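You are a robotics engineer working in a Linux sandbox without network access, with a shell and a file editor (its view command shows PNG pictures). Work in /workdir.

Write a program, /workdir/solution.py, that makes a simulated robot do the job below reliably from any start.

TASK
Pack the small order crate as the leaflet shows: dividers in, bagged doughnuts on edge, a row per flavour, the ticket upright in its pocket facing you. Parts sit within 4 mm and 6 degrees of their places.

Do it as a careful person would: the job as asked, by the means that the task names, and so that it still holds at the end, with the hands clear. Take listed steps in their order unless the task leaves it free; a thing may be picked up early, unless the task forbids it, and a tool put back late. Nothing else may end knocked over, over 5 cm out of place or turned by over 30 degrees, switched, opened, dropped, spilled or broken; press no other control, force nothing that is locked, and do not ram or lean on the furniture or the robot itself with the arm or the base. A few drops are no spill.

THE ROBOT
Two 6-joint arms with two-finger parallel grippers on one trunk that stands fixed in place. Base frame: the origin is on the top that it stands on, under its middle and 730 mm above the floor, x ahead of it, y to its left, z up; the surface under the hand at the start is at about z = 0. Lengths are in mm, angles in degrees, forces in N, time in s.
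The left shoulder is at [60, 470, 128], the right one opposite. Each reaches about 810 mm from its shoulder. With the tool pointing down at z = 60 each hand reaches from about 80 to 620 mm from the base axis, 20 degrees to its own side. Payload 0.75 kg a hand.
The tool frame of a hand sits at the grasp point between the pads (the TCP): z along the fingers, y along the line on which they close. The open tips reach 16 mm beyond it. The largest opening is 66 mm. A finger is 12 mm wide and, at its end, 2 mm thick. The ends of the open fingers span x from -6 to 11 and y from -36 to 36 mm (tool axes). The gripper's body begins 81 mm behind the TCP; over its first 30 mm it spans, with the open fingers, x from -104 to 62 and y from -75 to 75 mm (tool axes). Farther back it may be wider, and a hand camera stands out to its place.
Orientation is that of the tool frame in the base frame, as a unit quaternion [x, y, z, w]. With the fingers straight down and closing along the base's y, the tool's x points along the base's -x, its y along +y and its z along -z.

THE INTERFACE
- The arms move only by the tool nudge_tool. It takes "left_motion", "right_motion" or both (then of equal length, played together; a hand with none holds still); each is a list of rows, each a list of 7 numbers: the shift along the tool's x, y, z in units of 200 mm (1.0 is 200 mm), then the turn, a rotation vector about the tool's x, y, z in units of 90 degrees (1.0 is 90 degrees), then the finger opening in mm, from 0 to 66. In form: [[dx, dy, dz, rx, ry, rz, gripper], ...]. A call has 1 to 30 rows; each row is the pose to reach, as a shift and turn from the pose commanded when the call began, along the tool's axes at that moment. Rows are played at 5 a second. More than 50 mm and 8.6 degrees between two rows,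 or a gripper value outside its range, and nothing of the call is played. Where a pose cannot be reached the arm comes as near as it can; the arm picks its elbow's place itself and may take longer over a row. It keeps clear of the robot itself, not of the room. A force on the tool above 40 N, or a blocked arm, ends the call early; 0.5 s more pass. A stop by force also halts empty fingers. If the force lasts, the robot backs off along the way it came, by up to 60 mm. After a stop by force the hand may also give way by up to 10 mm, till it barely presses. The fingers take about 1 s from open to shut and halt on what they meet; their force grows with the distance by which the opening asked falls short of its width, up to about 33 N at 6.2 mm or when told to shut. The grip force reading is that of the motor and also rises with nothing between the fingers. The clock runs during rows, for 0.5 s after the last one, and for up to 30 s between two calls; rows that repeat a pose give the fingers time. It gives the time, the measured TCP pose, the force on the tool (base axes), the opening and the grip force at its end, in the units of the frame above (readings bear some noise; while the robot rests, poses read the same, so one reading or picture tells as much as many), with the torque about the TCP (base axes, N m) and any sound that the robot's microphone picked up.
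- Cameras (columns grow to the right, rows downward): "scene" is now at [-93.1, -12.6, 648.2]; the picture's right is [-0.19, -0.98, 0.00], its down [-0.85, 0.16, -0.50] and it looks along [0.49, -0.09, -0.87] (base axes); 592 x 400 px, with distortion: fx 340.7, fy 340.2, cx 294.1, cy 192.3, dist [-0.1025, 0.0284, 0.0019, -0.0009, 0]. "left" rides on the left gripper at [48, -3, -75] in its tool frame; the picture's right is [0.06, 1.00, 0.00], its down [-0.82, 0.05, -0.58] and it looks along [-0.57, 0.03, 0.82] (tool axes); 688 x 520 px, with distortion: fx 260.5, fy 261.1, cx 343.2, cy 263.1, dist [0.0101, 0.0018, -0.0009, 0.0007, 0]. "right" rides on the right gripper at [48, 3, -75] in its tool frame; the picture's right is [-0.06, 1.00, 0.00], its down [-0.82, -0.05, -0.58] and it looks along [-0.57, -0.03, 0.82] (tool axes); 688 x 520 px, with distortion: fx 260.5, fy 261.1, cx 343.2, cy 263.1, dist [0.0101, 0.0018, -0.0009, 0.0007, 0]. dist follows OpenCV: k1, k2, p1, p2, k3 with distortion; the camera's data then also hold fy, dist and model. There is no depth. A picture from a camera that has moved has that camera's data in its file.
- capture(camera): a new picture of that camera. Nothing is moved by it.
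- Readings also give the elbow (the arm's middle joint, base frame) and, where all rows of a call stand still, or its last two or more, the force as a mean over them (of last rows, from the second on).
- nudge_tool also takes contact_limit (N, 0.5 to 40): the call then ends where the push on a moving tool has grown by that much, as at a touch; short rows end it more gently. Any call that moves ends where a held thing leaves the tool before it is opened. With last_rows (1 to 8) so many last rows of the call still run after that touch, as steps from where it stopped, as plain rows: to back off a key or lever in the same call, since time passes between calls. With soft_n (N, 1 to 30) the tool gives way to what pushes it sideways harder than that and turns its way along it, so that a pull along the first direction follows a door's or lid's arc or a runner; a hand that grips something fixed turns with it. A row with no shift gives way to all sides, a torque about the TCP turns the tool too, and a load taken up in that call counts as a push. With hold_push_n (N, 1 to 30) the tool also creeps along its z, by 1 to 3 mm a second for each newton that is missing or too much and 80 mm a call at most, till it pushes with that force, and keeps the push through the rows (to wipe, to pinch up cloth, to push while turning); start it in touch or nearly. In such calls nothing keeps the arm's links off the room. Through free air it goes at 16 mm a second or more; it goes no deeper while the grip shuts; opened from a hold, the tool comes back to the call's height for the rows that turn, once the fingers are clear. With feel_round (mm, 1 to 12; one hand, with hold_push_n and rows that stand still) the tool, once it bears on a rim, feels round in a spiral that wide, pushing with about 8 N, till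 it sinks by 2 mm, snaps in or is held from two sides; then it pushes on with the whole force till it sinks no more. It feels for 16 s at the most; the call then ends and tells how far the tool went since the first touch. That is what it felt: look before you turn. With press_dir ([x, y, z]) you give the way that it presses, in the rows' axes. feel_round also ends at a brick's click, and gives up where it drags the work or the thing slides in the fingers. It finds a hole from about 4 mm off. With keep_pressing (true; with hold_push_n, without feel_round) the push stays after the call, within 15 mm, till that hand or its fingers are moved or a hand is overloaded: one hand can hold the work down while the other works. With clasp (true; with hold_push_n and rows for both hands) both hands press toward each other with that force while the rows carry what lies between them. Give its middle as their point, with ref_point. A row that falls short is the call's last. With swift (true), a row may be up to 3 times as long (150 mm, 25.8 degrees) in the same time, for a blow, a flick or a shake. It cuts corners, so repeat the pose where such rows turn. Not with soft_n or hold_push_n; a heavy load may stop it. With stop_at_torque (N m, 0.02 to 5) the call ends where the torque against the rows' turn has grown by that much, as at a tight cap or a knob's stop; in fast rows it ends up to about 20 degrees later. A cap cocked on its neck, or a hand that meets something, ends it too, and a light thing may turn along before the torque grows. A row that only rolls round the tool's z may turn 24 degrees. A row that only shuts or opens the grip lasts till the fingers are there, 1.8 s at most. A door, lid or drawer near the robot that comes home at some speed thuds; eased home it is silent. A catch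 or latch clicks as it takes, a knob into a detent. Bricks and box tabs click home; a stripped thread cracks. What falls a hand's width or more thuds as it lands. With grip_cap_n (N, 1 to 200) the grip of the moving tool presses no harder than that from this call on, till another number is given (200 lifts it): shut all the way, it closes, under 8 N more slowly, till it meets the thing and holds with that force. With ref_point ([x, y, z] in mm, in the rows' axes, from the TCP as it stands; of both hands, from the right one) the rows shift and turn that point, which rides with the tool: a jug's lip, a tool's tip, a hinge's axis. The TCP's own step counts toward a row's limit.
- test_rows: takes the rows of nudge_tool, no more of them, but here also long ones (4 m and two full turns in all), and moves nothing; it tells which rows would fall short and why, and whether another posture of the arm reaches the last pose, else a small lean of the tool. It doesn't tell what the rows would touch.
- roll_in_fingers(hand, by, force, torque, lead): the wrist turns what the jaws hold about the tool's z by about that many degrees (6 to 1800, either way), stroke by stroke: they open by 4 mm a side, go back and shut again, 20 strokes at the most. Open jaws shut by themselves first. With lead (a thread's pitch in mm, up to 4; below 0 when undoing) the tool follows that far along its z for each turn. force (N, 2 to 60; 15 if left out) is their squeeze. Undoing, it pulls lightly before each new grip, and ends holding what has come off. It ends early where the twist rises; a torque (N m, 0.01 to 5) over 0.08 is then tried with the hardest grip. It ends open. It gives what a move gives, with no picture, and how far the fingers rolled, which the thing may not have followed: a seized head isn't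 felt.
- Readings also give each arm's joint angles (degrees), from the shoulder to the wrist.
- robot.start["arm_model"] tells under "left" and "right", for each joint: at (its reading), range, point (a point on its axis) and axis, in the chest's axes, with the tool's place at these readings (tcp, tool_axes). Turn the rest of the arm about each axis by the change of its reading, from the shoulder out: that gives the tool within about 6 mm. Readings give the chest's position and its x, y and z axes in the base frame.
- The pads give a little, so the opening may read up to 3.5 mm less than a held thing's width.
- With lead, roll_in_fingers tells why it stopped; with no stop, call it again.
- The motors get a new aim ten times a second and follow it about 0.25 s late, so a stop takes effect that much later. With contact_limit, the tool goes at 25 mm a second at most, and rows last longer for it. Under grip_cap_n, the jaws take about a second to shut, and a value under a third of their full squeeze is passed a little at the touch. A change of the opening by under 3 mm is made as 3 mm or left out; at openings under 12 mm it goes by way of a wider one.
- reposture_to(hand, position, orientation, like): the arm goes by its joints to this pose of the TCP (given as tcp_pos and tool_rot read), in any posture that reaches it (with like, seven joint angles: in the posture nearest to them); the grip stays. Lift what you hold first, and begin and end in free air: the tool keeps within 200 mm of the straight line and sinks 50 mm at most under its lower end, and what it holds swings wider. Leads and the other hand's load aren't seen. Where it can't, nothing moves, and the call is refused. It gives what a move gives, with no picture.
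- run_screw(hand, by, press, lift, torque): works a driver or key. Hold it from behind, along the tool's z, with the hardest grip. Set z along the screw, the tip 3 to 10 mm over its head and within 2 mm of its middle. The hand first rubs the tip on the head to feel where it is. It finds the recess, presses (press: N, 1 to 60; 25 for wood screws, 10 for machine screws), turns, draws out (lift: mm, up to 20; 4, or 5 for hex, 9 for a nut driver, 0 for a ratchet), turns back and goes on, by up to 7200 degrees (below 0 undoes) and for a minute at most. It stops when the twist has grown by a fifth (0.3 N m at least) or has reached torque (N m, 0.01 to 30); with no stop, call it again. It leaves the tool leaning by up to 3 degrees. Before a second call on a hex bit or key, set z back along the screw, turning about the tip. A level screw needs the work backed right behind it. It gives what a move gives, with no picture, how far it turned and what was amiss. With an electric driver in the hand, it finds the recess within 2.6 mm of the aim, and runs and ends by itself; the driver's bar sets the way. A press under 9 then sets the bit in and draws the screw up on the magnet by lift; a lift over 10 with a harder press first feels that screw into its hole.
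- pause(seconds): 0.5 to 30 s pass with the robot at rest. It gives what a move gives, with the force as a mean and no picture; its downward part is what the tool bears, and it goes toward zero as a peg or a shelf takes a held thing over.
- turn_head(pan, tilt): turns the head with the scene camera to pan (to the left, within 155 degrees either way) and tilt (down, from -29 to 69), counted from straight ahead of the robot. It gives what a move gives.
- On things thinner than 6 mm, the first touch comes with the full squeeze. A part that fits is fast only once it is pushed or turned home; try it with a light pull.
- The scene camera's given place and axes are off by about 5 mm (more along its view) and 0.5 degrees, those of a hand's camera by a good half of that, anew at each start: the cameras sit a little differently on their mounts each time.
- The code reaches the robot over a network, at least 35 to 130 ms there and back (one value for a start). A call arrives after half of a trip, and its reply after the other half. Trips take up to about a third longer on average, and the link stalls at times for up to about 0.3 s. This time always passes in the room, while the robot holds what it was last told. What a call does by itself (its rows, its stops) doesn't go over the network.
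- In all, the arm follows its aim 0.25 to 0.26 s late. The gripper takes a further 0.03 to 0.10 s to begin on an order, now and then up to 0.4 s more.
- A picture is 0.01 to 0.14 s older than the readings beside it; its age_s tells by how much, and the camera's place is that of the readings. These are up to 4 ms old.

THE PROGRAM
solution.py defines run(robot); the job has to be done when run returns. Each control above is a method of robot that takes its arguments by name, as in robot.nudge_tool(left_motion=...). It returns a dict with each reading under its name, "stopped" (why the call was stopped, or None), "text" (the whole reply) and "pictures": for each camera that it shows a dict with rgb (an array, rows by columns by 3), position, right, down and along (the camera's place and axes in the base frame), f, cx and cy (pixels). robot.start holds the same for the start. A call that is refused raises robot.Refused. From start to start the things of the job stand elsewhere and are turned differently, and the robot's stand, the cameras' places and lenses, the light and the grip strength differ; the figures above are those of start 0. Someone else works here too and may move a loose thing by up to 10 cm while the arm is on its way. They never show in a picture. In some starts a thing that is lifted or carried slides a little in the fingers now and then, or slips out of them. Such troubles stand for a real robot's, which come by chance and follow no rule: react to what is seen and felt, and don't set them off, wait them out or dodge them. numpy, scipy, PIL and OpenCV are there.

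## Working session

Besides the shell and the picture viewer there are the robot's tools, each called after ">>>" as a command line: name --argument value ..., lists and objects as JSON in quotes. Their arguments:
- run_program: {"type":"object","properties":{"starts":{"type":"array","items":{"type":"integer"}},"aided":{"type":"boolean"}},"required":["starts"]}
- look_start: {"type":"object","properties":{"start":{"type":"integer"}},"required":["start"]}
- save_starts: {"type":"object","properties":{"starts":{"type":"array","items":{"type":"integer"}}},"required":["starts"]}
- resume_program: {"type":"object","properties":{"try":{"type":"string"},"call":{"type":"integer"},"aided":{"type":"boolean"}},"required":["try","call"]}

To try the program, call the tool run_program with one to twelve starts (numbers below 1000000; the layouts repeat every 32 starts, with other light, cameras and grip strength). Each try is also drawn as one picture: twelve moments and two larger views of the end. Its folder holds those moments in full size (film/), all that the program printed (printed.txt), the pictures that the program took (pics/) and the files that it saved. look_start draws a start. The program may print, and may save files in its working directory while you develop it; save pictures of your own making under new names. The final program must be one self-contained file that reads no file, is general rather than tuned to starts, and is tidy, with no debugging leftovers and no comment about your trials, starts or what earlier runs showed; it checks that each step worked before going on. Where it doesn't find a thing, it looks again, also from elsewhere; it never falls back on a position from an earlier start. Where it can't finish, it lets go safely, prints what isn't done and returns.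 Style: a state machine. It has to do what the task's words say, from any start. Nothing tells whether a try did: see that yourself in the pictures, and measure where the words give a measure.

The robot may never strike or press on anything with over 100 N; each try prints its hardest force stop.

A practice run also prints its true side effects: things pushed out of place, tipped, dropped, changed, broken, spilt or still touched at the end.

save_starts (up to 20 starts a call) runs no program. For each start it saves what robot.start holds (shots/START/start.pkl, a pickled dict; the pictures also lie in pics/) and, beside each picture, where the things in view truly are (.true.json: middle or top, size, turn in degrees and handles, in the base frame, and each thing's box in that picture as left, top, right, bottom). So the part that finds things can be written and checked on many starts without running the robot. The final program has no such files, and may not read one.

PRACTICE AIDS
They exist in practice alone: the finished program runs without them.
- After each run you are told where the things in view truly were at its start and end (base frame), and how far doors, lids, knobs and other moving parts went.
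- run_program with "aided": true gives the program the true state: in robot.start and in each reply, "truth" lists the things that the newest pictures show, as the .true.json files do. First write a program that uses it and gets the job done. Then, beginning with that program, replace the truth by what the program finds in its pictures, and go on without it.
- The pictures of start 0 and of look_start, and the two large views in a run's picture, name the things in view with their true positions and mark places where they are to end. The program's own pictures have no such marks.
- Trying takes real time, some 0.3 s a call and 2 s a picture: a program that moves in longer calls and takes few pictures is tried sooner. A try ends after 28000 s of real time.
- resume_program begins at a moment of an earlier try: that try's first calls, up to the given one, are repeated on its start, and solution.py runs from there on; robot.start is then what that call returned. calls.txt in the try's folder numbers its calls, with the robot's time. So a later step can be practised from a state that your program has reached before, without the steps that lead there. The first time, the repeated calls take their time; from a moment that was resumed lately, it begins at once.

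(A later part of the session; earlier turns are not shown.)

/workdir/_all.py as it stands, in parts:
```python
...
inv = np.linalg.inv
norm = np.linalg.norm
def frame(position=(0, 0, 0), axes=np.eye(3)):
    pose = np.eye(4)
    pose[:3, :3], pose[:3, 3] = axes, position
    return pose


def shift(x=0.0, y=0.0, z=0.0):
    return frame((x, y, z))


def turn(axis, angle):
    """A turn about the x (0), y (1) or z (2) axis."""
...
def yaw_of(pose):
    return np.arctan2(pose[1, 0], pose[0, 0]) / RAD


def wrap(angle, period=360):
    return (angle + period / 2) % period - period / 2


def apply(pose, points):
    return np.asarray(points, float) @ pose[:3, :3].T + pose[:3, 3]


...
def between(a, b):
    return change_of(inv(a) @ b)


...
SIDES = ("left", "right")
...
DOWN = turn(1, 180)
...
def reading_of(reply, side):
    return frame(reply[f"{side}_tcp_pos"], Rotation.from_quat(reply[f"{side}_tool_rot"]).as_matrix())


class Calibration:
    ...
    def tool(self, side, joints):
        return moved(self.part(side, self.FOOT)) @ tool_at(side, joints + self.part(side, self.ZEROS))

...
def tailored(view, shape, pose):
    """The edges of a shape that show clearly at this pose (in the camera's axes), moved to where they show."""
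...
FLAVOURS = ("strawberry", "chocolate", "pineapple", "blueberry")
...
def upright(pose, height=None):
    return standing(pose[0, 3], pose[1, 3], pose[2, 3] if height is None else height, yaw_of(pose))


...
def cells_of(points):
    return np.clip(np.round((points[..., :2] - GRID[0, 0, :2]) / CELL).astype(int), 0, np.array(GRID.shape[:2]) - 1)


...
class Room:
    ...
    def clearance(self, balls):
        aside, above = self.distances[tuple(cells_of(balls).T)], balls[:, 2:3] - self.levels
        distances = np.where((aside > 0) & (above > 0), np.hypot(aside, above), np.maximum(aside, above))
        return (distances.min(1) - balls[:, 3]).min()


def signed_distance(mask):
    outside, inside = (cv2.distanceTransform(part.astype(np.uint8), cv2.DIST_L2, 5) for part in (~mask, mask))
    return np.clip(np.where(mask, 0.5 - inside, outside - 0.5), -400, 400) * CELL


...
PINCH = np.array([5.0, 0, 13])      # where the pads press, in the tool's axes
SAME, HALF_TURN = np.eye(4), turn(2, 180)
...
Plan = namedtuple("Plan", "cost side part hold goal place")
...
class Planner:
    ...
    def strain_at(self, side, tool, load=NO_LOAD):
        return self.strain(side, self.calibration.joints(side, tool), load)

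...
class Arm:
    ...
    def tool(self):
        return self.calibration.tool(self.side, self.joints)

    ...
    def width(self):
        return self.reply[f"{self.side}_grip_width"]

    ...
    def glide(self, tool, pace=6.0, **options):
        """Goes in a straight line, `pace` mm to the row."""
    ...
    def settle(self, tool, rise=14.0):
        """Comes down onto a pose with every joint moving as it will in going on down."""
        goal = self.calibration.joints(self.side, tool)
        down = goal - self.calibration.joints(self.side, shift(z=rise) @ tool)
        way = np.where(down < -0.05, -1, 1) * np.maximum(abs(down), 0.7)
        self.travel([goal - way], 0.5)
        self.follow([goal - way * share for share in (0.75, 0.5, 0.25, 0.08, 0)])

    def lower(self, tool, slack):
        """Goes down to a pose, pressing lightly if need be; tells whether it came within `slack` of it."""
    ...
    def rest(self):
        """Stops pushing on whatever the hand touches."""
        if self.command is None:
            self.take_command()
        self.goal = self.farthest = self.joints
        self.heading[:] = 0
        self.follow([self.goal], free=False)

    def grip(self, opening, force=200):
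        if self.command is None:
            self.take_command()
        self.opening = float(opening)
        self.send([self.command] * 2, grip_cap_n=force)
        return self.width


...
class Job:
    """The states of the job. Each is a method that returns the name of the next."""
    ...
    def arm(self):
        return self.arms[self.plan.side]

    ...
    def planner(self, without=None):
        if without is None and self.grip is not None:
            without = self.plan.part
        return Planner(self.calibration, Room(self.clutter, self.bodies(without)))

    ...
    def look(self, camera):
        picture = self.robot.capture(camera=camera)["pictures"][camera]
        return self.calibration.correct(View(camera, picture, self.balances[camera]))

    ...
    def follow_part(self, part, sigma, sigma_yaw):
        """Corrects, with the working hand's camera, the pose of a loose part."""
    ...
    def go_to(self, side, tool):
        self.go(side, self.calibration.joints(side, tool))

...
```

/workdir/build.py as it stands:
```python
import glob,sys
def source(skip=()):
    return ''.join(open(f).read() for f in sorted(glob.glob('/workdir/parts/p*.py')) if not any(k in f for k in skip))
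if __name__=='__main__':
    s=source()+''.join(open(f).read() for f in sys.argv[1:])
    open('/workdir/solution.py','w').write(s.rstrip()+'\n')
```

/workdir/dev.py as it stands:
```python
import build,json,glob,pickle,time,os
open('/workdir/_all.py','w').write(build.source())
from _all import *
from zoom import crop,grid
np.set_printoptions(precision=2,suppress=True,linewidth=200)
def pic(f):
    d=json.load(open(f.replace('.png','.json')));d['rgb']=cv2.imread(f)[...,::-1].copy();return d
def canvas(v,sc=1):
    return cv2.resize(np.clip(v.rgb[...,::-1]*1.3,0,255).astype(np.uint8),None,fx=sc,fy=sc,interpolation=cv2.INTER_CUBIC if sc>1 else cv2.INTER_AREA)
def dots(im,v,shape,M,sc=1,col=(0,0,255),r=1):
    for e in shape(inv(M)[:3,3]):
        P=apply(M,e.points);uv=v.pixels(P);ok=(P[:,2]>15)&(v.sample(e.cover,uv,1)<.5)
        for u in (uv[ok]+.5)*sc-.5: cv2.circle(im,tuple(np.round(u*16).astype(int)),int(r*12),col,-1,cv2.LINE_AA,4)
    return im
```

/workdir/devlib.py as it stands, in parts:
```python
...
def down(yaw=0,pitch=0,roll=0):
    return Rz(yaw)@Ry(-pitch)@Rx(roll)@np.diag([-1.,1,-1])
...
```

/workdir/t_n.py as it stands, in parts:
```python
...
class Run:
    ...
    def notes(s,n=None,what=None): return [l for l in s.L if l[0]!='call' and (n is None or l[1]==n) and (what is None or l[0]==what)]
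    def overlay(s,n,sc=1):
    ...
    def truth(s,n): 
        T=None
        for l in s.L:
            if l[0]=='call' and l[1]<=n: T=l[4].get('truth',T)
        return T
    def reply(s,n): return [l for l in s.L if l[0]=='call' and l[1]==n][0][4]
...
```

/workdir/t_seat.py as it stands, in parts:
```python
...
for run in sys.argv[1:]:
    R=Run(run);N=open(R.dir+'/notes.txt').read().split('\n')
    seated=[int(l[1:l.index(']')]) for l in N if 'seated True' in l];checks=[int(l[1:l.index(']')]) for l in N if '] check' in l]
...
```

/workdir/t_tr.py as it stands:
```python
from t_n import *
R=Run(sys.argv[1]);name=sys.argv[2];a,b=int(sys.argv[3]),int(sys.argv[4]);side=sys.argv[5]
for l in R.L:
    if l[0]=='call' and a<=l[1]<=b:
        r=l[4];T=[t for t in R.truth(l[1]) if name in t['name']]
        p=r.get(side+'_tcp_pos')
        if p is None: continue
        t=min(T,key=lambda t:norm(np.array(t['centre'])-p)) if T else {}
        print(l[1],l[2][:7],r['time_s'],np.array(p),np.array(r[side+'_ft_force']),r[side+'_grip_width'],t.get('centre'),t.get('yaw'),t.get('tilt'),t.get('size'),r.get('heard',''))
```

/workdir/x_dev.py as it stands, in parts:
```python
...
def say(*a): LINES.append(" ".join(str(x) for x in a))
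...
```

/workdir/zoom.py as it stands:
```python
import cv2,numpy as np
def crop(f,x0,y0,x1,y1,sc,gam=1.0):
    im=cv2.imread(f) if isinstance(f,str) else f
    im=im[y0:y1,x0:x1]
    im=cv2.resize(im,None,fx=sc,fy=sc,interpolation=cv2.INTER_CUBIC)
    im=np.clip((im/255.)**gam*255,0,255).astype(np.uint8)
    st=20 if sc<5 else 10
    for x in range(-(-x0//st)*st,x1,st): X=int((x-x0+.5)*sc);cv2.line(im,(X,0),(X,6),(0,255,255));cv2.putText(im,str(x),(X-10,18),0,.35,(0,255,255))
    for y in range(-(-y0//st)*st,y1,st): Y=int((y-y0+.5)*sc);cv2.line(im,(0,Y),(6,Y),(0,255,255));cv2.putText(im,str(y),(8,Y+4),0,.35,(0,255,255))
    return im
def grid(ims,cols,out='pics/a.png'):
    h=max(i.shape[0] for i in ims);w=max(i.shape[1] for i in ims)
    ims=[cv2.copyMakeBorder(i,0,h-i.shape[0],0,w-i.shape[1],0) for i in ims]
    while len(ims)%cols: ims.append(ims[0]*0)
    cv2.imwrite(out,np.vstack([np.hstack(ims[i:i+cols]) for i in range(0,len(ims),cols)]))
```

View /workdir/pics/a.png

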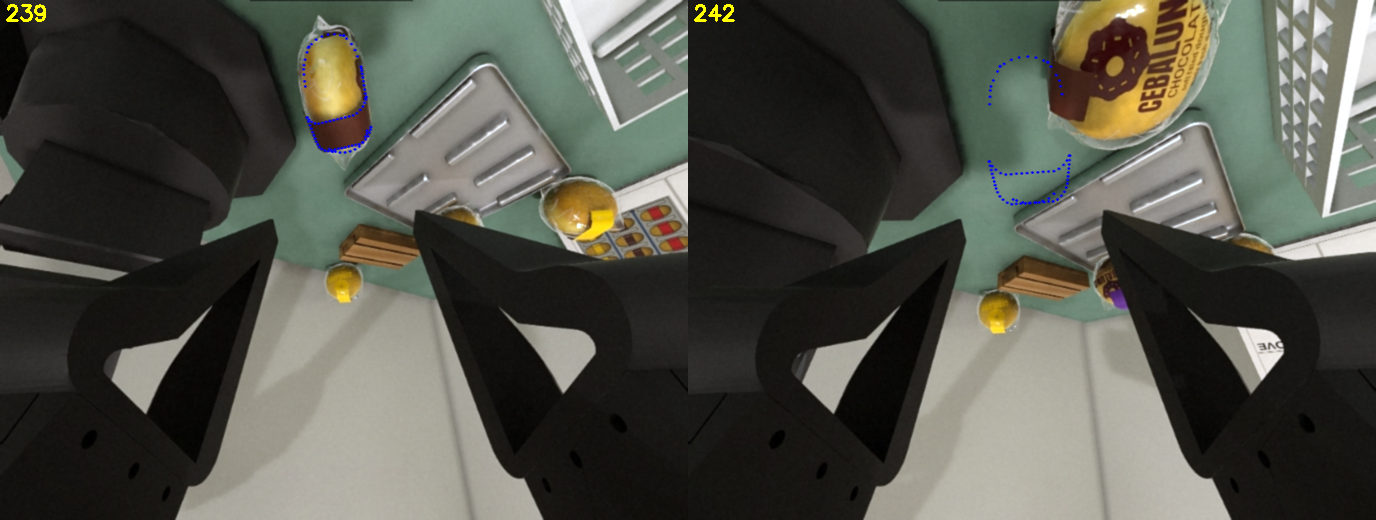

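```bash
cd /workdir && export OMP_NUM_THREADS=1 OPENBLAS_NUM_THREADS=1 && cat > t_slide.py <<'E'
from t_n import *
for run in sys.argv[1:]:
    R=Run(run);N=open(R.dir+'/notes.txt').read().split('\n')
    G=[int(l[1:l.index(']')]) for l in N if '] grasp ' in l]
    for g in G:
        r=R.reply(g);side=min(SIDES,key=lambda s:r[s+'_tcp_pos'][2]);t0=r['time_s'];row=[];name=None;ref=None
        for l in R.L:
            if l[0]=='call' and l[1]>=g and side+'_tcp_pos' in l[4]:
                r=l[4];T=reading_of(r,side);w=r[side+'_grip_width']
                if name is None:
                    t=min(R.truth(l[1]),key=lambda t:norm(np.array(t['centre'])-T[:3,3]));name=t['name'];w0=w
                if abs(w-w0)>2: row.append('END %.1f%s'%(r['time_s']-t0,' SLIP' if w<w0 else ''));break
                t=min([t for t in R.truth(l[1]) if t['name']==name] or [t],key=lambda t:norm(np.array(t['centre'])-T[:3,3]))
                d=T[2,3]-t['centre'][2];ref=d if ref is None else ref
                row.append('%.0fs:%.0f/%d'%(r['time_s']-t0,d-ref,t['tilt']))
        print(g,name[-18:],*row[1:14],row[-1] if len(row)>14 else '')
E
python t_slide.py 016_start18 013_start1
```

```text
36 small order crate 2s:3/1 5s:2/1 10s:4/2 13s:4/2 16s:-0/0 16s:-0/0 17s:0/0 END 18.5 
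58 crate divider 2s:-0/0 4s:0/0 11s:-0/0 13s:-1/0 16s:-0/0 17s:-1/0 19s:-1/1 23s:-1/1 23s:-1/0 END 24.6 
84 crate divider 2s:1/0 4s:0/0 11s:-0/1 12s:-0/1 15s:1/0 16s:-1/1 18s:-2/2 21s:-17/21 22s:-17/21 24s:-17/22 24s:-17/22 26s:-18/22 26s:-17/22 END 186.6
212 crate divider 2s:-0/0 4s:0/1 11s:-1/2 12s:-2/0 15s:-2/1 17s:-2/0 18s:-2/0 22s:-3/0 23s:-2/0 END 24.1 
237 trawberry doughnut 2s:1/0 5s:0/0 9s:1/1 11s:1/1 12s:1/0 14s:2/1 16s:1/0 18s:1/0 22s:1/0 23s:1/0 END 23.8 
265 trawberry doughnut 2s:0/0 4s:1/0 11s:1/1 14s:1/1 15s:0/0 17s:0/0 21s:0/0 22s:0/0 END 23.3 
290 trawberry doughnut 2s:-0/0 5s:-0/0 9s:5/1 12s:5/0 13s:5/1 15s:5/1 19s:5/0 20s:5/0 END 21.0 
315 chocolate doughnut 2s:-0/0 4s:-1/0 9s:-0/0 11s:0/0 13s:-1/0 14s:-1/0 19s:-2/0 20s:-2/0 END 20.6 
341 chocolate doughnut 2s:-0/0 4s:-0/0 11s:3/1 END 13.8 SLIP 
366 chocolate doughnut 2s:-0/0 5s:-0/0 11s:0/1 14s:-0/0 15s:-0/1 17s:-0/0 21s:-0/0 22s:-0/0 END 23.0 
392 chocolate doughnut 2s:-0/1 5s:-1/1 10s:1/1 12s:1/1 15s:1/0 15s:1/0 END 16.6 
416 chocolate doughnut 2s:-0/0 4s:-1/0 10s:1/1 13s:2/0 14s:1/0 16s:1/0 20s:1/0 21s:1/0 END 22.4 
442 pineapple doughnut 2s:-0/1 4s:-0/1 11s:4/0 14s:4/1 16s:4/1 17s:4/1 19s:4/1 23s:3/0 24s:3/0 END 25.2 
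469 pineapple doughnut 2s:-1/0 5s:-0/0 11s:-1/1 12s:-1/1 14s:-1/0 16s:-0/0 18s:-0/1 19s:-1/0 21s:-1/0 22s:-1/0 24s:-1/0 28s:-1/0 29s:-2/0 END 30.4
499 pineapple doughnut 3s:-0/0 5s:0/10 12s:-3/6 14s:-3/0 15s:-3/0 20s:0/1 21s:0/1 23s:0/1 25s:0/1 33s:-4/0 34s:-4/0 36s:-4/0 38s:-4/0 END 45.8
537 order ticket 2s:0/0 4s:-2/10 10s:-5/0 13s:-4/0 15s:-5/0 16s:-5/1 18s:-5/1 19s:-5/1 END 20.0 
36 blueberry doughnut 3s:31/0 5s:129/0 12s:209/0 19s:193/0 20s:128/0 23s:20/0 26s:1/0 26s:1/0 28s:1/0 29s:1/0 30s:1/0 31s:1/0 32s:1/0 END 32.8
317 trawberry doughnut 2s:0/0 4s:0/0 11s:-2/1 18s:-2/0 19s:-2/0 21s:-1/1 23s:-1/1 24s:-2/1 29s:-2/0 30s:-2/0 END 30.9 
342 trawberry doughnut 2s:-0/1 4s:0/1 11s:-2/4 14s:-0/0 16s:-1/1 18s:-0/0 19s:-0/0 23s:-1/0 24s:-1/0 END 25.4 
367 trawberry doughnut 2s:-1/0 4s:-1/0 10s:0/0 13s:0/2 15s:0/2 17s:-1/0 17s:-1/0 END 18.5 
390 trawberry doughnut 2s:0/0 4s:0/0 11s:-6/0 18s:-5/1 20s:-4/1 21s:-5/1 23s:-5/0 27s:-4/0 28s:-5/0 END 28.9 
414 chocolate doughnut 2s:-0/0 4s:-0/0 11s:-3/3 15s:0/0 18s:0/1 19s:-0/0 21s:-0/0 25s:-1/0 26s:-1/0 END 27.0 
439 chocolate doughnut 2s:-1/0 4s:-0/0 11s:-3/0 18s:-4/1 19s:-3/1 21s:-3/1 23s:-3/1 24s:-4/1 29s:-4/0 30s:-4/0 END 30.8 
466 chocolate doughnut 2s:0/1 4s:-0/1 10s:0/1 13s:1/1 15s:1/1 16s:1/1 END 17.7 
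488 chocolate doughnut 2s:-0/1 4s:0/0 11s:-3/0 18s:-3/1 20s:-2/1 21s:-2/1 23s:-2/1 27s:-4/0 29s:-8/0 29s:-8/0 END 30.9 
513 pineapple doughnut 2s:-0/0 4s:0/0 11s:-2/2 18s:-1/0 18s:-1/1 20s:-1/1 22s:-1/1 24s:-1/1 28s:-2/0 29s:-2/0 END 29.9 
539 pineapple doughnut 2s:-0/0 4s:0/0 11s:0/0 13s:1/0 16s:1/1 16s:1/1 END 17.5 
561 pineapple doughnut 2s:0/0 4s:-0/0 11s:-5/0 17s:-5/0 18s:-5/0 20s:-4/1 22s:-5/1 23s:-4/1 28s:-6/0 29s:-6/0 END 29.8 
588 pineapple doughnut 2s:-0/1 4s:-3/10 10s:3/3 13s:3/3 15s:2/3 16s:2/3 END 16.9 
610 pineapple doughnut 2s:-0/0 END 5.0 SLIP 
```

```bash
cd /workdir && export OMP_NUM_THREADS=1 OPENBLAS_NUM_THREADS=1 && awk -F'[][]' '$2>=63 && $2<=125' runs/016_start18/notes.txt | grep -v "^      " | cut -c1-150; python t_tr.py 016_start18 divider 88 102 right;  python t_n.py 016_start18 89 103
```

```text
[63] crate right 0.79 [-0.8  0.5 -0.6  0.1  0.2  0. ]
[63] held 0.55 [-0.3 -0.2 -0.1] slid +0.5 [-0.4 -0.7  0.2] true-err [ 0.3 -1.1 -1.   0.6] tilt 0
[66] hover [ 0.2  0.   1.3 -0.  -0.1  0.1]
[67] entered True [-0.5 -0.6 58.9 -0.  -0.1  0.1] w 2.9
[68] seated True [ 0.   0.3  0.8 -0.  -0.   0.1] w 2.9
[73] crate right 0.78 [-0.7 -0.   0.3  0.   0.   0.1]
[73] check the left divider 0.39 score 0.32 [ 0.3 -0.   0. ] true-err [-0.5 -0.4 -0.5 -0. ] tilt 0
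[73] plan divider [ 259.2 -583.1] right lean 0 True cost 0.2 the right divider true-err [-2.1 -1.1  0.  -0.3] tilt 0
[76] part 0.45 score 0.41 [8.6 4.  0.  0.  0.  1. ] true-err [6.5 2.9 0.  0.8] tilt 0
[79] part 0.54 score 0.54 [-0.1  0.   0.   0.   0.   0.2] true-err [6.3 2.9 0.  1. ] tilt 0
[84] grasp 2.9
[89] crate right 0.68 [-0.3 -1.7  0.1 -0.   0.   0.1]
[89] held 0.55 [-0.1 -0.4 -0.2] slid +0.8 [-0.1 -0.7 -0.1] true-err [ 1.3 -1.5 -0.8  0.6] tilt 1
[92] hover [-0.5  0.   0.4 -0.1  0.1 -0.1]
[93] entered True [ 0.3  1.  60.7  0.3 -0.3 -0.4] w 2.9
[98] seated False [-1.5  1.  15.4  0.7 -0.2  0.1] w 2.9
[103] crate right 0.65 [-1.3 -4.   0.2 -0.1  0.1  0.3]
[103] held 0.03 [-0. -0.  0.] slid +4.8 [-1.5 -0.5  0. ] true-err [  6.7   0.  -18.1  -0.4] tilt 22
[110] hover [-0.4  1.2 -0.6  0.2 -0.1  0. ]
[111] entered True [ 0.   2.4 59.1  0.1  0.1  0.1] w 2.9
[116] seated False [ 0.3  1.9 13.6  0.1 -0.1 -0.3] w 2.9
[121] crate right 0.70 [-1.1  0.5  0.2  0.   0.1  0.5]
[121] held 0.02 [-0.  0.  0.] slid +3.7 [-1.9 -0.7 -0.4] true-err [  7.    0.1 -20.3  -0.5] tilt 25
[124] hover [ 1.4 -0.1  1.5 -0.2 -0.1 -0.1]
[125] entered True [ 1.2 -1.  59.2 -0.1 -0.3 -0.1] w 2.9
88 nudge_t 211.5 [ 320.2 -246.6  179.7] [-1.8 -2.  -1.4] 2.9 [284.0, -250.0, 143.0] 89.0 1 [4.0, 185.0, 76.0] 
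91 nudge_t 214.3 [ 321.3 -231.7  166.9] [-3.  -3.2 -2. ] 2.9 [285.0, -236.0, 129.0] 90.0 0 [4.0, 185.0, 76.0] 
92 nudge_t 215.9 [ 316.7 -226.6  152.2] [ 0.1 -0.2  1.3] 2.9 [280.0, -231.0, 116.0] 89.0 1 [4.0, 185.0, 76.0] 
93 nudge_t 217.5 [ 317.3 -226.   140. ] [1.7 0.8 4.6] 2.9 [280.0, -231.0, 105.0] 89.0 2 [4.0, 185.0, 76.0] 
94 nudge_t 220.6 [ 315.9 -226.1   99.2] [-0.9 -1.2 -0.9] 2.9 [274.0, -231.0, 79.0] 90.0 21 [4.0, 185.0, 76.0] 
95 repostu 221.4 [ 315.  -226.8   99.5] [-0.4 -1.  -0.7] 2.9 [273.0, -232.0, 79.0] 90.0 21 [4.0, 185.0, 76.0] 
96 nudge_t 223.0 [ 315.4 -226.2   96.1] [-1.4 -0.1 -0.2] 2.9 [273.0, -232.0, 76.0] 90.0 22 [4.0, 185.0, 76.0] 
97 repostu 223.8 [ 315.2 -226.3   96.3] [ 0.1  1.1 -0.1] 2.9 [273.0, -232.0, 76.0] 90.0 22 [4.0, 185.0, 76.0] 
98 nudge_t 225.2 [ 315.6 -225.6   94.6] [-0.2  0.1 -0.5] 2.9 [273.0, -231.0, 75.0] 90.0 22 [4.0, 185.0, 76.0] 
99 repostu 226.0 [ 315.6 -225.7   94.7] [-0.2 -0.1 -0.3] 2.9 [273.0, -231.0, 75.0] 90.0 22 [4.0, 185.0, 76.0] 
100 nudge_t 226.8 [ 315.6 -225.7   94.7] [-0.6 -0.1 -0.4] 2.9 [273.0, -231.0, 75.0] 90.0 22 [4.0, 185.0, 76.0] 
101 nudge_t 230.6 [ 317.4 -226.6  163.5] [ 0.6  0.  -3. ] 2.9 [275.0, -231.0, 144.0] 89.0 22 [4.0, 185.0, 76.0] 
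102 nudge_t 232.4 [ 317.8 -246.7  178.7] [2.2 2.  0.1] 2.9 [275.0, -251.0, 159.0] 90.0 22 [4.0, 185.0, 76.0] 
```

View /workdir/pics/a.png

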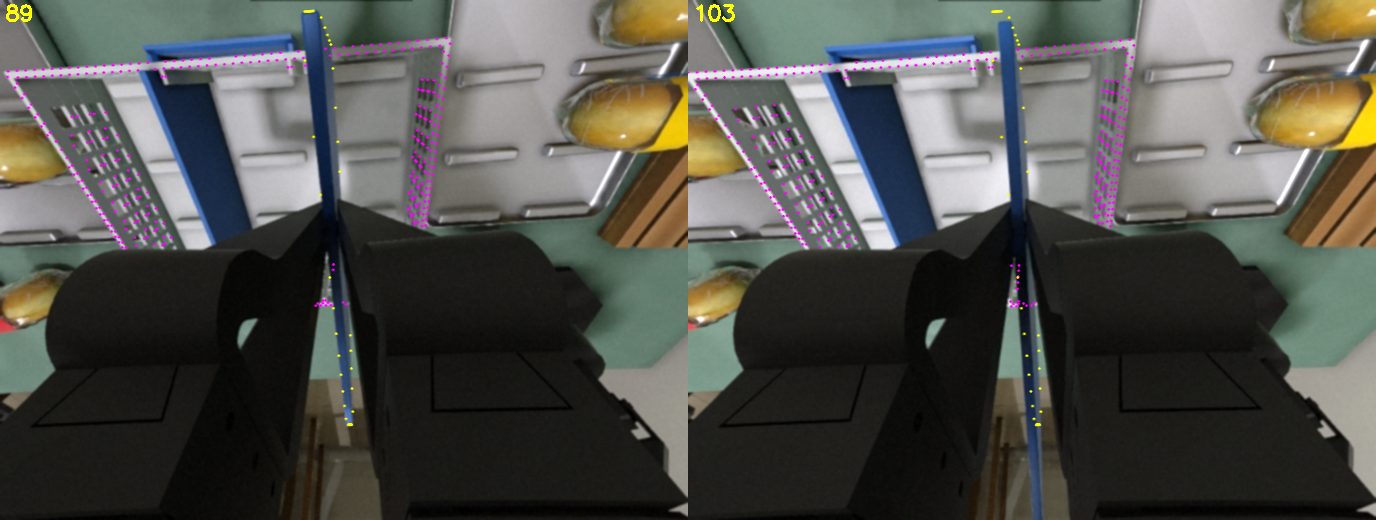

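```bash
cd /workdir
cat > x_flat.py <<'E'
def tr(job, name, near):
    return min([t for t in job.robot.truth if name in t["name"]], key=lambda t: norm(np.array(t["centre"][:2]) - near[:2]))
def show(job, tag, name, near):
    t = tr(job, name, near); a = job.arm
    say(tag, "tcp", a.tool[:3, 3], "w", a.width, "F", a.reply[a.side + "_ft_force"], t["centre"], t["yaw"], t["tilt"], t["foot_top_z"]); return t
def _run(robot):
    job, st = Job(robot), "start"
    while st != "choose": st = getattr(job, st)()
    D = [p for p in job.parts if p.kind.name in FLAVOURS[:3] and p.pose[2, 3] < 38]
    cands = []
    for p in D:
        pl = job.planner(p)
        for s in SIDES:
            for h in (SAME, HALF_TURN):
                P = p.pose @ h
                c = pl.room.clearance(np.c_[apply(P, [(0, y, 0) for y in (0, 40, 70, 100)]), [30] * 4] + (0, 0, 0, 0)) 
                sp = signed_distance(pl.room.heights > 0)[tuple(cells_of(apply(P, [(0, 60, 0)])).T)][0]
                c = sum(pl.strain_at(s, P @ shift(0, y, z) @ turn(2, 90) @ DOWN) for y, z in ((0, 0), (80, 0), (60, 100)))
                cands.append((c - min(sp, 80) / 10, p, s, P))
    cands.sort(key=lambda c: c[0]); used = []
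    for c, p, s, P in cands:
        if p in used or len(used) >= 3: continue
        used.append(p); name = p.kind.name; arm = job.arms[s]
        hold = p.kind.holds[0]; job.plan = Plan(0, s, p, hold, None, None); arm.opening = 0
        job.go_to(s, P @ shift(0, -20, 130) @ turn(2, 90) @ DOWN); job.follow_part(p, 7, 10)
        P = p.pose if abs(between(P, p.pose)[5]) < 90 else p.pose @ HALF_TURN
        t = show(job, "before " + name, name, P[:3, 3]); off = P[:3, 3] - t["centre"]; say("offset", off, c)
        K = turn(2, 90) @ DOWN
        arm.glide(P @ shift(0, -45, 60) @ K, 10); arm.glide(P @ shift(0, -45, 42) @ K, 6); arm.glide(P @ shift(0, 25, 42) @ K, 5)
        arm.glide(P @ shift(0, 0, 110) @ K, 10); job.look(s); t = show(job, "knocked", name, P[:3, 3])
        if t["tilt"] < 80: continue
        C = frame(np.array(t["centre"]) + off * [1, 1, 0], P[:3, :3]) @ turn(2, wrap(t["yaw"] - yaw_of(P), 180))   # y = toward the band
        arm.grip(66)
        dist = (25, 28, 22)[len(used) - 1]
        G = C @ shift(0, dist, 0) @ K @ frame(-PINCH)
        arm.glide(shift(z=60) @ G, 10); job.look(s); arm.settle(shift(z=35) @ G); ok = arm.lower(G, 3); show(job, "down %s" % ok, name, C[:3, 3])
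        arm.rest(); arm.grip(0, 4); job.look(s); show(job, "pinched", name, C[:3, 3])
        pivot = C @ shift(0, -36, -20.5)
        try:
            for a in (15, 30, 45, 60, 75, 90):
                Q = pivot @ turn(0, a) @ inv(pivot) @ G @ frame(PINCH)
                arm.glide(frame(Q[:3, 3], G[:3, :3]) @ frame(-PINCH), 3, free=False); show(job, "arc %d" % a, name, C[:3, 3])
        except Stopped as e: say("stopped", e)
        job.look(s); arm.grip(66); arm.glide(shift(z=70) @ arm.tool, 6); job.look(s); show(job, "after", name, C[:3, 3])
        job.parts.remove(p)
E
python build.py x_dev.py x_flat.py
```

```text
(no output)
```

>>> run_program --starts '[2]' --aided true

```text
start 2: the program ran to its end; ended at 256 s after 106 calls; force stops 0; side effects: none; picture: runs/017_start2/film.png
truly, at the start (base frame, mm): small order crate middle [332.0, -70.0, 37.0], turned -90.0 degrees; sealed strawberry doughnut middle [271.0, 135.0, 40.0], turned -90.0 degrees; sealed strawberry doughnut middle [449.0, 333.0, 36.0], turned -73.0 degrees; sealed strawberry doughnut middle [158.0, -27.0, 36.0], turned 91.0 degrees; sealed chocolate doughnut middle [217.0, 349.0, 36.0], turned -54.0 degrees; sealed chocolate doughnut middle [143.0, 179.0, 36.0], turned -136.0 degrees; sealed chocolate doughnut middle [195.0, -384.0, 36.0], turned -150.0 degrees; sealed pineapple doughnut middle [563.0, 194.0, 36.0], turned 13.0 degrees; sealed pineapple doughnut middle [139.0, -264.0, 36.0], turned 44.0 degrees; sealed pineapple doughnut middle [466.0, -257.0, 36.0], turned -78.0 degrees; crate divider middle [302.0, -476.0, 46.0], turned -91.0 degrees; crate divider middle [301.0, -516.0, 46.0], turned -91.0 degrees; order ticket middle [302.0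, 357.0, 39.0], turned -79.0 degrees; sealed blueberry doughnut middle [328.0, 135.0, 40.0], turned -90.0 degrees; sealed blueberry doughnut middle [385.0, -359.0, 40.0], turned -90.0 degrees; ribbed steel tray middle [328.0, 177.0, 8.0], turned -90.0 degrees
truly, at the end (base frame, mm): small order crate middle [332.0, -70.0, 37.0], turned -90.0 degrees; sealed strawberry doughnut middle [276.0, 135.0, 40.0], turned -80.0 degrees; sealed strawberry doughnut middle [449.0, 333.0, 36.0], turned -73.0 degrees; sealed strawberry doughnut middle [158.0, -27.0, 36.0], turned 91.0 degrees; sealed chocolate doughnut middle [149.0, 313.0, 21.0], turned -23.0 degrees; sealed chocolate doughnut middle [173.0, 146.0, 21.0], turned -99.0 degrees; sealed chocolate doughnut middle [195.0, -384.0, 36.0], turned -150.0 degrees; sealed pineapple doughnut middle [563.0, 194.0, 36.0], turned 13.0 degrees; sealed pineapple doughnut middle [99.0, -220.0, 21.0], turned 44.0 degrees; sealed pineapple doughnut middle [466.0, -257.0, 36.0], turned -78.0 degrees; crate divider middle [302.0, -476.0, 46.0], turned -91.0 degrees; crate divider middle [301.0, -516.0, 46.0], turned -91.0 degrees; order ticket middle [302.0, 357.0, 39.0], turned -79.0 degrees; sealed blueberry doughnut middle [329.0, 135.0, 40.0], turned -90.0 degrees; ribbed steel tray middle [329.0, 177.0, 8.0], turned -90.0 degrees; ticket holder middle [302.0, 357.0, 12.0], turned -79.0 degrees
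448.3/1 365.5/1 120.4/1 132.8/10 163.9/10 238.1/90 266.8/90 303.6/90 186.0/90 172.4/12 131.6/12 446.7/11
cpu 35
```

```bash
cd /workdir && export OMP_NUM_THREADS=1 OPENBLAS_NUM_THREADS=1 && sed -n '/before/,$p' runs/017_start2/notes.txt | cut -c1-170; cat > t_pics.py <<'E'
from t_n import *
R=Run(sys.argv[1]);print(sorted(R.files))
sc=float(os.environ.get('SC',1))
if sys.argv[2:]: grid([R.overlay(int(n),sc) for n in sys.argv[2:]],int(os.environ.get('C',2)))
E
python t_pics.py 017_start2
```

```text
before pineapple tcp [ 150.4 -276.   166.3] w 0.0 F [0.6, 2.5, 1.2] [139.0, -264.0, 36.0] 44.0 0 [0.0, 72.0]
offset [-3.8  1.9  0. ] -4.843799591064453
knocked tcp [ 135.5 -261.9  145.5] w 0.0 F [0.9, 0.4, -2.3] [85.0, -208.0, 21.0] 44.0 90 [0.0, 41.0]
down True tcp [  61.4 -182.6   34.2] w 65.6 F [-0.4, -0.7, 2.1] [92.0, -213.0, 21.0] 44.0 90 [0.0, 41.0]
pinched tcp [  61.8 -182.1   34.5] w 0.0 F [0.4, 0.9, -0.7] [96.0, -217.0, 21.0] 43.0 90 [0.0, 41.0]
arc 15 tcp [  66.4 -189.4   48.1] w 0.0 F [0.4, 2.5, -1.4] [99.0, -220.0, 21.0] 44.0 90 [0.0, 41.0]
arc 30 tcp [  73.5 -197.1   61.8] w 0.0 F [-0.2, 3.0, -1.6] [99.0, -220.0, 21.0] 44.0 90 [0.0, 41.0]
arc 45 tcp [  84.  -207.1   71.3] w 0.0 F [-0.2, 2.7, -0.2] [99.0, -220.0, 21.0] 44.0 90 [0.0, 41.0]
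arc 60 tcp [  95.1 -219.1   76.9] w 0.0 F [-0.7, 3.3, -0.3] [99.0, -220.0, 21.0] 44.0 90 [0.0, 41.0]
arc 75 tcp [ 107.7 -231.1   78.2] w 0.0 F [-0.3, 2.7, -1.4] [99.0, -220.0, 21.0] 44.0 90 [0.0, 41.0]
arc 90 tcp [ 118.5 -243.4   74.2] w 0.0 F [1.1, 3.9, 0.2] [99.0, -220.0, 21.0] 44.0 90 [0.0, 41.0]
after tcp [ 118.9 -243.7  143.9] w 65.8 F [-0.2, 0.6, -2.4] [99.0, -220.0, 21.0] 44.0 90 [0.0, 41.0]
[55] part 0.45 score 0.44 [-4.6 -4.3  0.   0.   0.   1.4] true-err [-2.7 -2.1  0.  -2. ] tilt 0
before chocolate tcp [233.6 360.2 168. ] w 0.0 F [2.1, -0.4, 0.2] [217.0, 349.0, 36.0] -54.0 0 [0.0, 72.0]
offset [ 3.2 -0.9  0. ] -4.649999618530273
knocked tcp [219.8 348.2 144. ] w 0.0 F [-0.5, -0.6, -2.1] [126.0, 307.0, 21.0] -55.0 90 [0.0, 41.0]
down True tcp [101.7 287.8  33.7] w 66.0 F [0.3, -0.7, 1.4] [130.0, 312.0, 21.0] -51.0 90 [0.0, 41.0]
pinched tcp [102.2 288.2  33.5] w 0.0 F [0.0, -0.4, -0.3] [148.0, 313.0, 21.0] -23.0 90 [0.0, 41.0]
arc 15 tcp [108.5 292.   50.5] w 0.0 F [-0.4, 0.2, -2.5] [149.0, 313.0, 21.0] -23.0 90 [0.0, 41.0]
arc 30 tcp [118.1 297.1  62.5] w 0.0 F [-0.8, -0.8, -3.2] [149.0, 313.0, 21.0] -23.0 90 [0.0, 41.0]
arc 45 tcp [130.  306.5  74.4] w 0.0 F [0.3, -0.6, -1.9] [149.0, 313.0, 21.0] -23.0 90 [0.0, 41.0]
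arc 60 tcp [141.3 314.9  80. ] w 0.0 F [-0.5, -0.1, -2.1] [149.0, 313.0, 21.0] -23.0 90 [0.0, 41.0]
arc 75 tcp [157.5 325.1  81.7] w 0.0 F [-0.9, -0.4, -2.0] [149.0, 313.0, 21.0] -23.0 90 [0.0, 41.0]
arc 90 tcp [171.1 335.9  77.8] w 0.0 F [0.1, -0.4, 1.9] [149.0, 313.0, 21.0] -23.0 90 [0.0, 41.0]
after tcp [171.6 336.7 145. ] w 65.8 F [1.1, -0.3, -2.3] [149.0, 313.0, 21.0] -23.0 90 [0.0, 41.0]
[81] part 0.53 score 0.50 [5.  0.3 0.  0.  0.  5.2] true-err [ 3.3 -2.6  0.  -0.7] tilt 0
before chocolate tcp [130.9 192.  167.3] w 0.0 F [-0.3, 2.8, -0.7] [143.0, 179.0, 36.0] -136.0 0 [0.0, 72.0]
offset [4.2 0.4 0. ] -4.09844970703125
knocked tcp [145.8 178.  146.2] w 0.0 F [-0.4, 0.0, -1.8] [190.0, 118.0, 21.0] -135.0 88 [-1.0, 44.0]
down True tcp [211.8  97.9  33.9] w 65.8 F [-2.4, 0.7, 13.8] [180.0, 125.0, 21.0] -125.0 90 [0.0, 41.0]
pinched tcp [212.1  98.5  33.9] w 0.0 F [0.9, -1.4, -0.5] [174.0, 145.0, 21.0] -98.0 90 [0.0, 41.0]
arc 15 tcp [209.1 103.9  47.8] w 0.0 F [1.3, -4.0, -1.1] [173.0, 146.0, 21.0] -99.0 90 [0.0, 41.0]
arc 30 tcp [201.5 111.7  59.4] w 0.0 F [1.7, -3.5, -1.9] [173.0, 146.0, 21.0] -99.0 90 [0.0, 41.0]
arc 45 tcp [191.2 122.2  67.4] w 0.0 F [1.2, -3.3, -0.9] [173.0, 146.0, 21.0] -99.0 90 [0.0, 41.0]
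arc 60 tcp [181.1 131.6  73.7] w 0.0 F [1.9, -3.1, -1.0] [173.0, 146.0, 21.0] -99.0 90 [0.0, 41.0]
arc 75 tcp [168.1 143.4  73.7] w 0.0 F [0.8, -2.6, -0.2] [173.0, 146.0, 21.0] -99.0 90 [0.0, 41.0]
arc 90 tcp [157.6 154.4  70.7] w 0.0 F [1.7, -3.4, -0.3] [173.0, 146.0, 21.0] -99.0 90 [0.0, 41.0]
after tcp [155.2 154.5 140.7] w 66.0 F [0.4, 0.3, -1.9] [173.0, 146.0, 21.0] -99.0 90 [0.0, 41.0]
[7, 9, 11, 13, 15, 17, 20, 22, 24, 28, 33, 36, 42, 49, 52, 55, 60, 63, 69, 76, 79, 81, 86, 89, 96, 103, 106]
```

```bash
cd /workdir && export OMP_NUM_THREADS=1 OPENBLAS_NUM_THREADS=1 && python t_pics.py 017_start2 36 42 63 69 89 96 >/dev/null
```

```text
(no output)
```

View /workdir/pics/a.png

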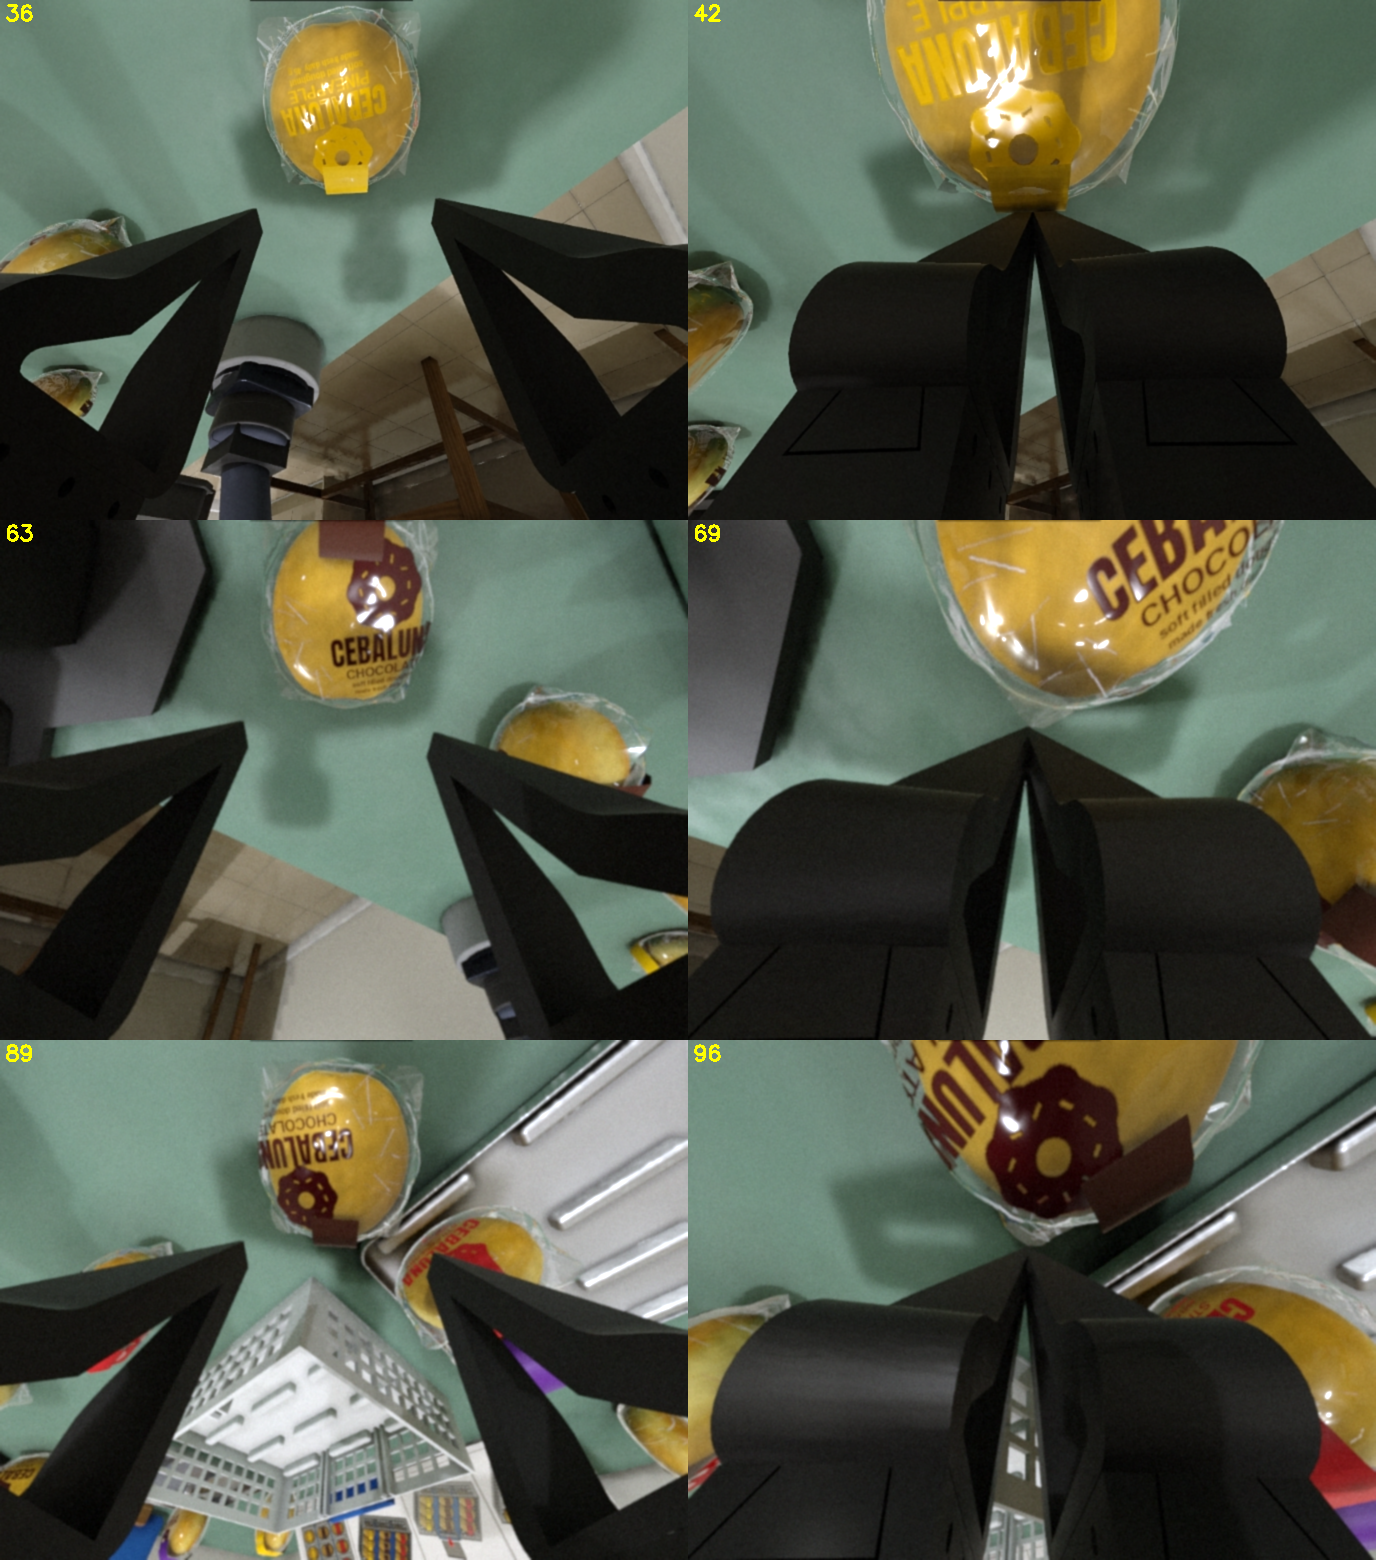

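```bash
cd /workdir && export OMP_NUM_THREADS=1 OPENBLAS_NUM_THREADS=1
cat > x_flat.py <<'E'
def tr(job, name, near):
    return min([t for t in job.robot.truth if name in t["name"]], key=lambda t: norm(np.array(t["centre"][:2]) - near[:2]))
def show(job, tag, name, near):
    t = tr(job, name, near); a = job.arm
    say(tag, "tip", apply(a.tool, TIP), "F", a.reply[a.side + "_ft_force"], t["centre"], t["yaw"], t["tilt"], t["foot_top_z"]); return t
TIP = np.array([10.3, 0, 16.5])
def pusher(C, y, z, lean):   # pushes along C's +y; C is on the table
    return C @ shift(0, y, z) @ turn(2, -90) @ turn(1, lean) @ DOWN @ frame(-TIP)
TRIALS = [(32, 30, 25), (32, 30, 60), (20, 30, 30), (8, 30, 30), (36, 45, 10)]
def _run(robot):
    job, st = Job(robot), "start"
    while st != "choose": st = getattr(job, st)()
    D = [p for p in job.parts if p.kind.name in FLAVOURS[:3] and p.pose[2, 3] < 38]
    cands = []
    for p in D:
        pl = job.planner(p); S = signed_distance(pl.room.heights > 0)
        for s in SIDES:
            for h in (SAME, HALF_TURN):
                P = upright(p.pose @ h, 0)
                sp = S[tuple(cells_of(apply(P, [(0, y, 0) for y in (-70, -30, 0, 40, 80)])).T)].min()
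                c = sum(pl.strain_at(s, pusher(P, y, z, 30)) for y, z in ((-130, 30), (0, 80), (-130, 100))) + pl.strain_at(s, pusher(P @ HALF_TURN, -45, 60, 0))
                cands.append((c - min(sp, 80) / 10, p, s, P))
    c, p, s, P = min(cands, key=lambda c: c[0])
    name = p.kind.name; arm = job.arms[s]
    job.plan = Plan(0, s, p, p.kind.holds[0], None, None); arm.opening = 36
    job.go_to(s, pusher(P, -20, 140, 10)); job.follow_part(p, 7, 10)
    t = show(job, "before " + name, name, P[:3, 3]); off = (p.pose[:3, 3] - t["centre"]) * [1, 1, 0]; say("offset", off, c, P[:3, 1])
    job.parts.remove(p)
    def now(t): return frame(np.array(t["centre"]) * [1, 1, 0] + off, P[:3, :3]) @ turn(2, wrap(t["yaw"] - yaw_of(P), 90))
    for h, lean, slide in TRIALS:
        C = now(t)
        if t["tilt"] < 45 or t["foot_top_z"][1] > 60:
            for y, z in ((48, 110), (48, 62), (-8, 62), (20, 110)): arm.glide(pusher(C, y, z, 0), 5)
            job.look(s); t = show(job, "knocked", name, C[:3, 3]); C = now(t)
            if t["foot_top_z"][1] > 60: continue
        say("TRIAL", h, lean, slide)
        arm.glide(pusher(C, -50, 110, lean), 10); job.look(s)
        arm.glide(pusher(C, -50, h, lean), 6); arm.glide(pusher(C, -30, h, lean), 3); t = show(job, "touch", name, C[:3, 3])
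        try:
            for a in (10, 20, 35, 50, 70):
                y, z = apply(turn(0, -a), (0, -72, h))[1:]
                arm.glide(pusher(C, y + 42 + slide * a / 70, z, lean), 3, free=False); t = show(job, "arc %d" % a, name, np.array(t["centre"]))
        except Stopped as e: say("stopped", e)
        arm.glide(C @ shift(0, -25, 45) @ inv(C) @ arm.tool, 6); job.look(s); t = show(job, "after", name, np.array(t["centre"]))
        if t["foot_top_z"][1] < 60:   # push it back
            C = now(t)
            for y, z in ((55, 110), (55, 20), (-45, 20), (-35, 20), (-35, 110)): arm.glide(pusher(C, y + 10, z, 0), 8)
            job.look(s); t = show(job, "back", name, C[:3, 3] - 80 * C[:3, 1])
E
python - <<'E'
from dev import *
TIP = np.array([10.3, 0, 16.5])
T=shift(0,0,0) @ turn(2, -90) @ turn(1, 30) @ DOWN
print(T[:3,:3])
E
python build.py x_dev.py x_flat.py
```

```text
[[-0.    1.   -0.  ]
 [ 0.87  0.    0.5 ]
 [ 0.5   0.   -0.87]]
```

>>> run_program --starts '[2]' --aided true

```text
start 2: the program ran to its end; ended at 289 s after 106 calls; force stops 0; side effects: oc chocolate on the floor; picture: runs/018_start2/film.png
truly, at the start (base frame, mm): small order crate middle [332.0, -70.0, 37.0], turned -90.0 degrees; sealed strawberry doughnut middle [271.0, 135.0, 40.0], turned -90.0 degrees; sealed strawberry doughnut middle [449.0, 333.0, 36.0], turned -73.0 degrees; sealed strawberry doughnut middle [158.0, -27.0, 36.0], turned 91.0 degrees; sealed chocolate doughnut middle [217.0, 349.0, 36.0], turned -54.0 degrees; sealed chocolate doughnut middle [143.0, 179.0, 36.0], turned -136.0 degrees; sealed chocolate doughnut middle [195.0, -384.0, 36.0], turned -150.0 degrees; sealed pineapple doughnut middle [563.0, 194.0, 36.0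], turned 13.0 degrees; sealed pineapple doughnut middle [139.0, -264.0, 36.0], turned 44.0 degrees; sealed pineapple doughnut middle [466.0, -257.0, 36.0], turned -78.0 degrees; crate divider middle [302.0, -476.0, 46.0], turned -91.0 degrees; crate divider middle [301.0, -516.0, 46.0], turned -91.0 degrees; order ticket middle [302.0, 357.0, 39.0], turned -79.0 degrees; sealed blueberry doughnut middle [328.0, 135.0, 40.0], turned -90.0 degrees; sealed blueberry doughnut middle [385.0, -359.0, 40.0], turned -90.0 degrees; ribbed steel tray middle [328.0, 177.0, 8.0], turned -90.0 degrees
truly, at the end (base frame, mm): small order crate middle [332.0, -70.0, 37.0], turned -90.0 degrees; sealed strawberry doughnut middle [271.0, 135.0, 40.0], turned -90.0 degrees; sealed strawberry doughnut middle [449.0, 333.0, 36.0], turned -73.0 degrees; sealed strawberry doughnut middle [158.0, -27.0, 36.0], turned 91.0 degrees; sealed chocolate doughnut middle [127.0, 163.0, 36.0], turned -135.0 degrees; sealed chocolate doughnut middle [195.0, -384.0, 36.0], turned -150.0 degrees; sealed pineapple doughnut middle [563.0, 194.0, 36.0], turned 13.0 degrees; sealed pineapple doughnut middle [139.0, -264.0, 36.0], turned 44.0 degrees; sealed pineapple doughnut middle [466.0, -257.0, 36.0], turned -78.0 degrees; crate divider middle [302.0, -476.0, 46.0], turned -91.0 degrees; crate divider middle [301.0, -516.0, 46.0], turned -91.0 degrees; sealed blueberry doughnut middle [328.0, 135.0, 40.0], turned -90.0 degrees; ribbed steel tray middle [328.0, 177.0, 8.0], turned -90.0 degrees; ticket holder middle [302.0, 357.0, 12.0], turned -79.0 degrees; sealed blueberry doughnut middle [385.0, -359.0, 40.0], turned -90.0 degrees; divider holder middle [302.0, -496.0, 13.0], turned -91.0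 degrees
448.3/1 365.5/1 120.4/1 134.9/0 167.3/0 274.2/45 308.1/45 348.0/45 172.9/46 172.4/12 131.6/12 446.7/11
cpu 33
```

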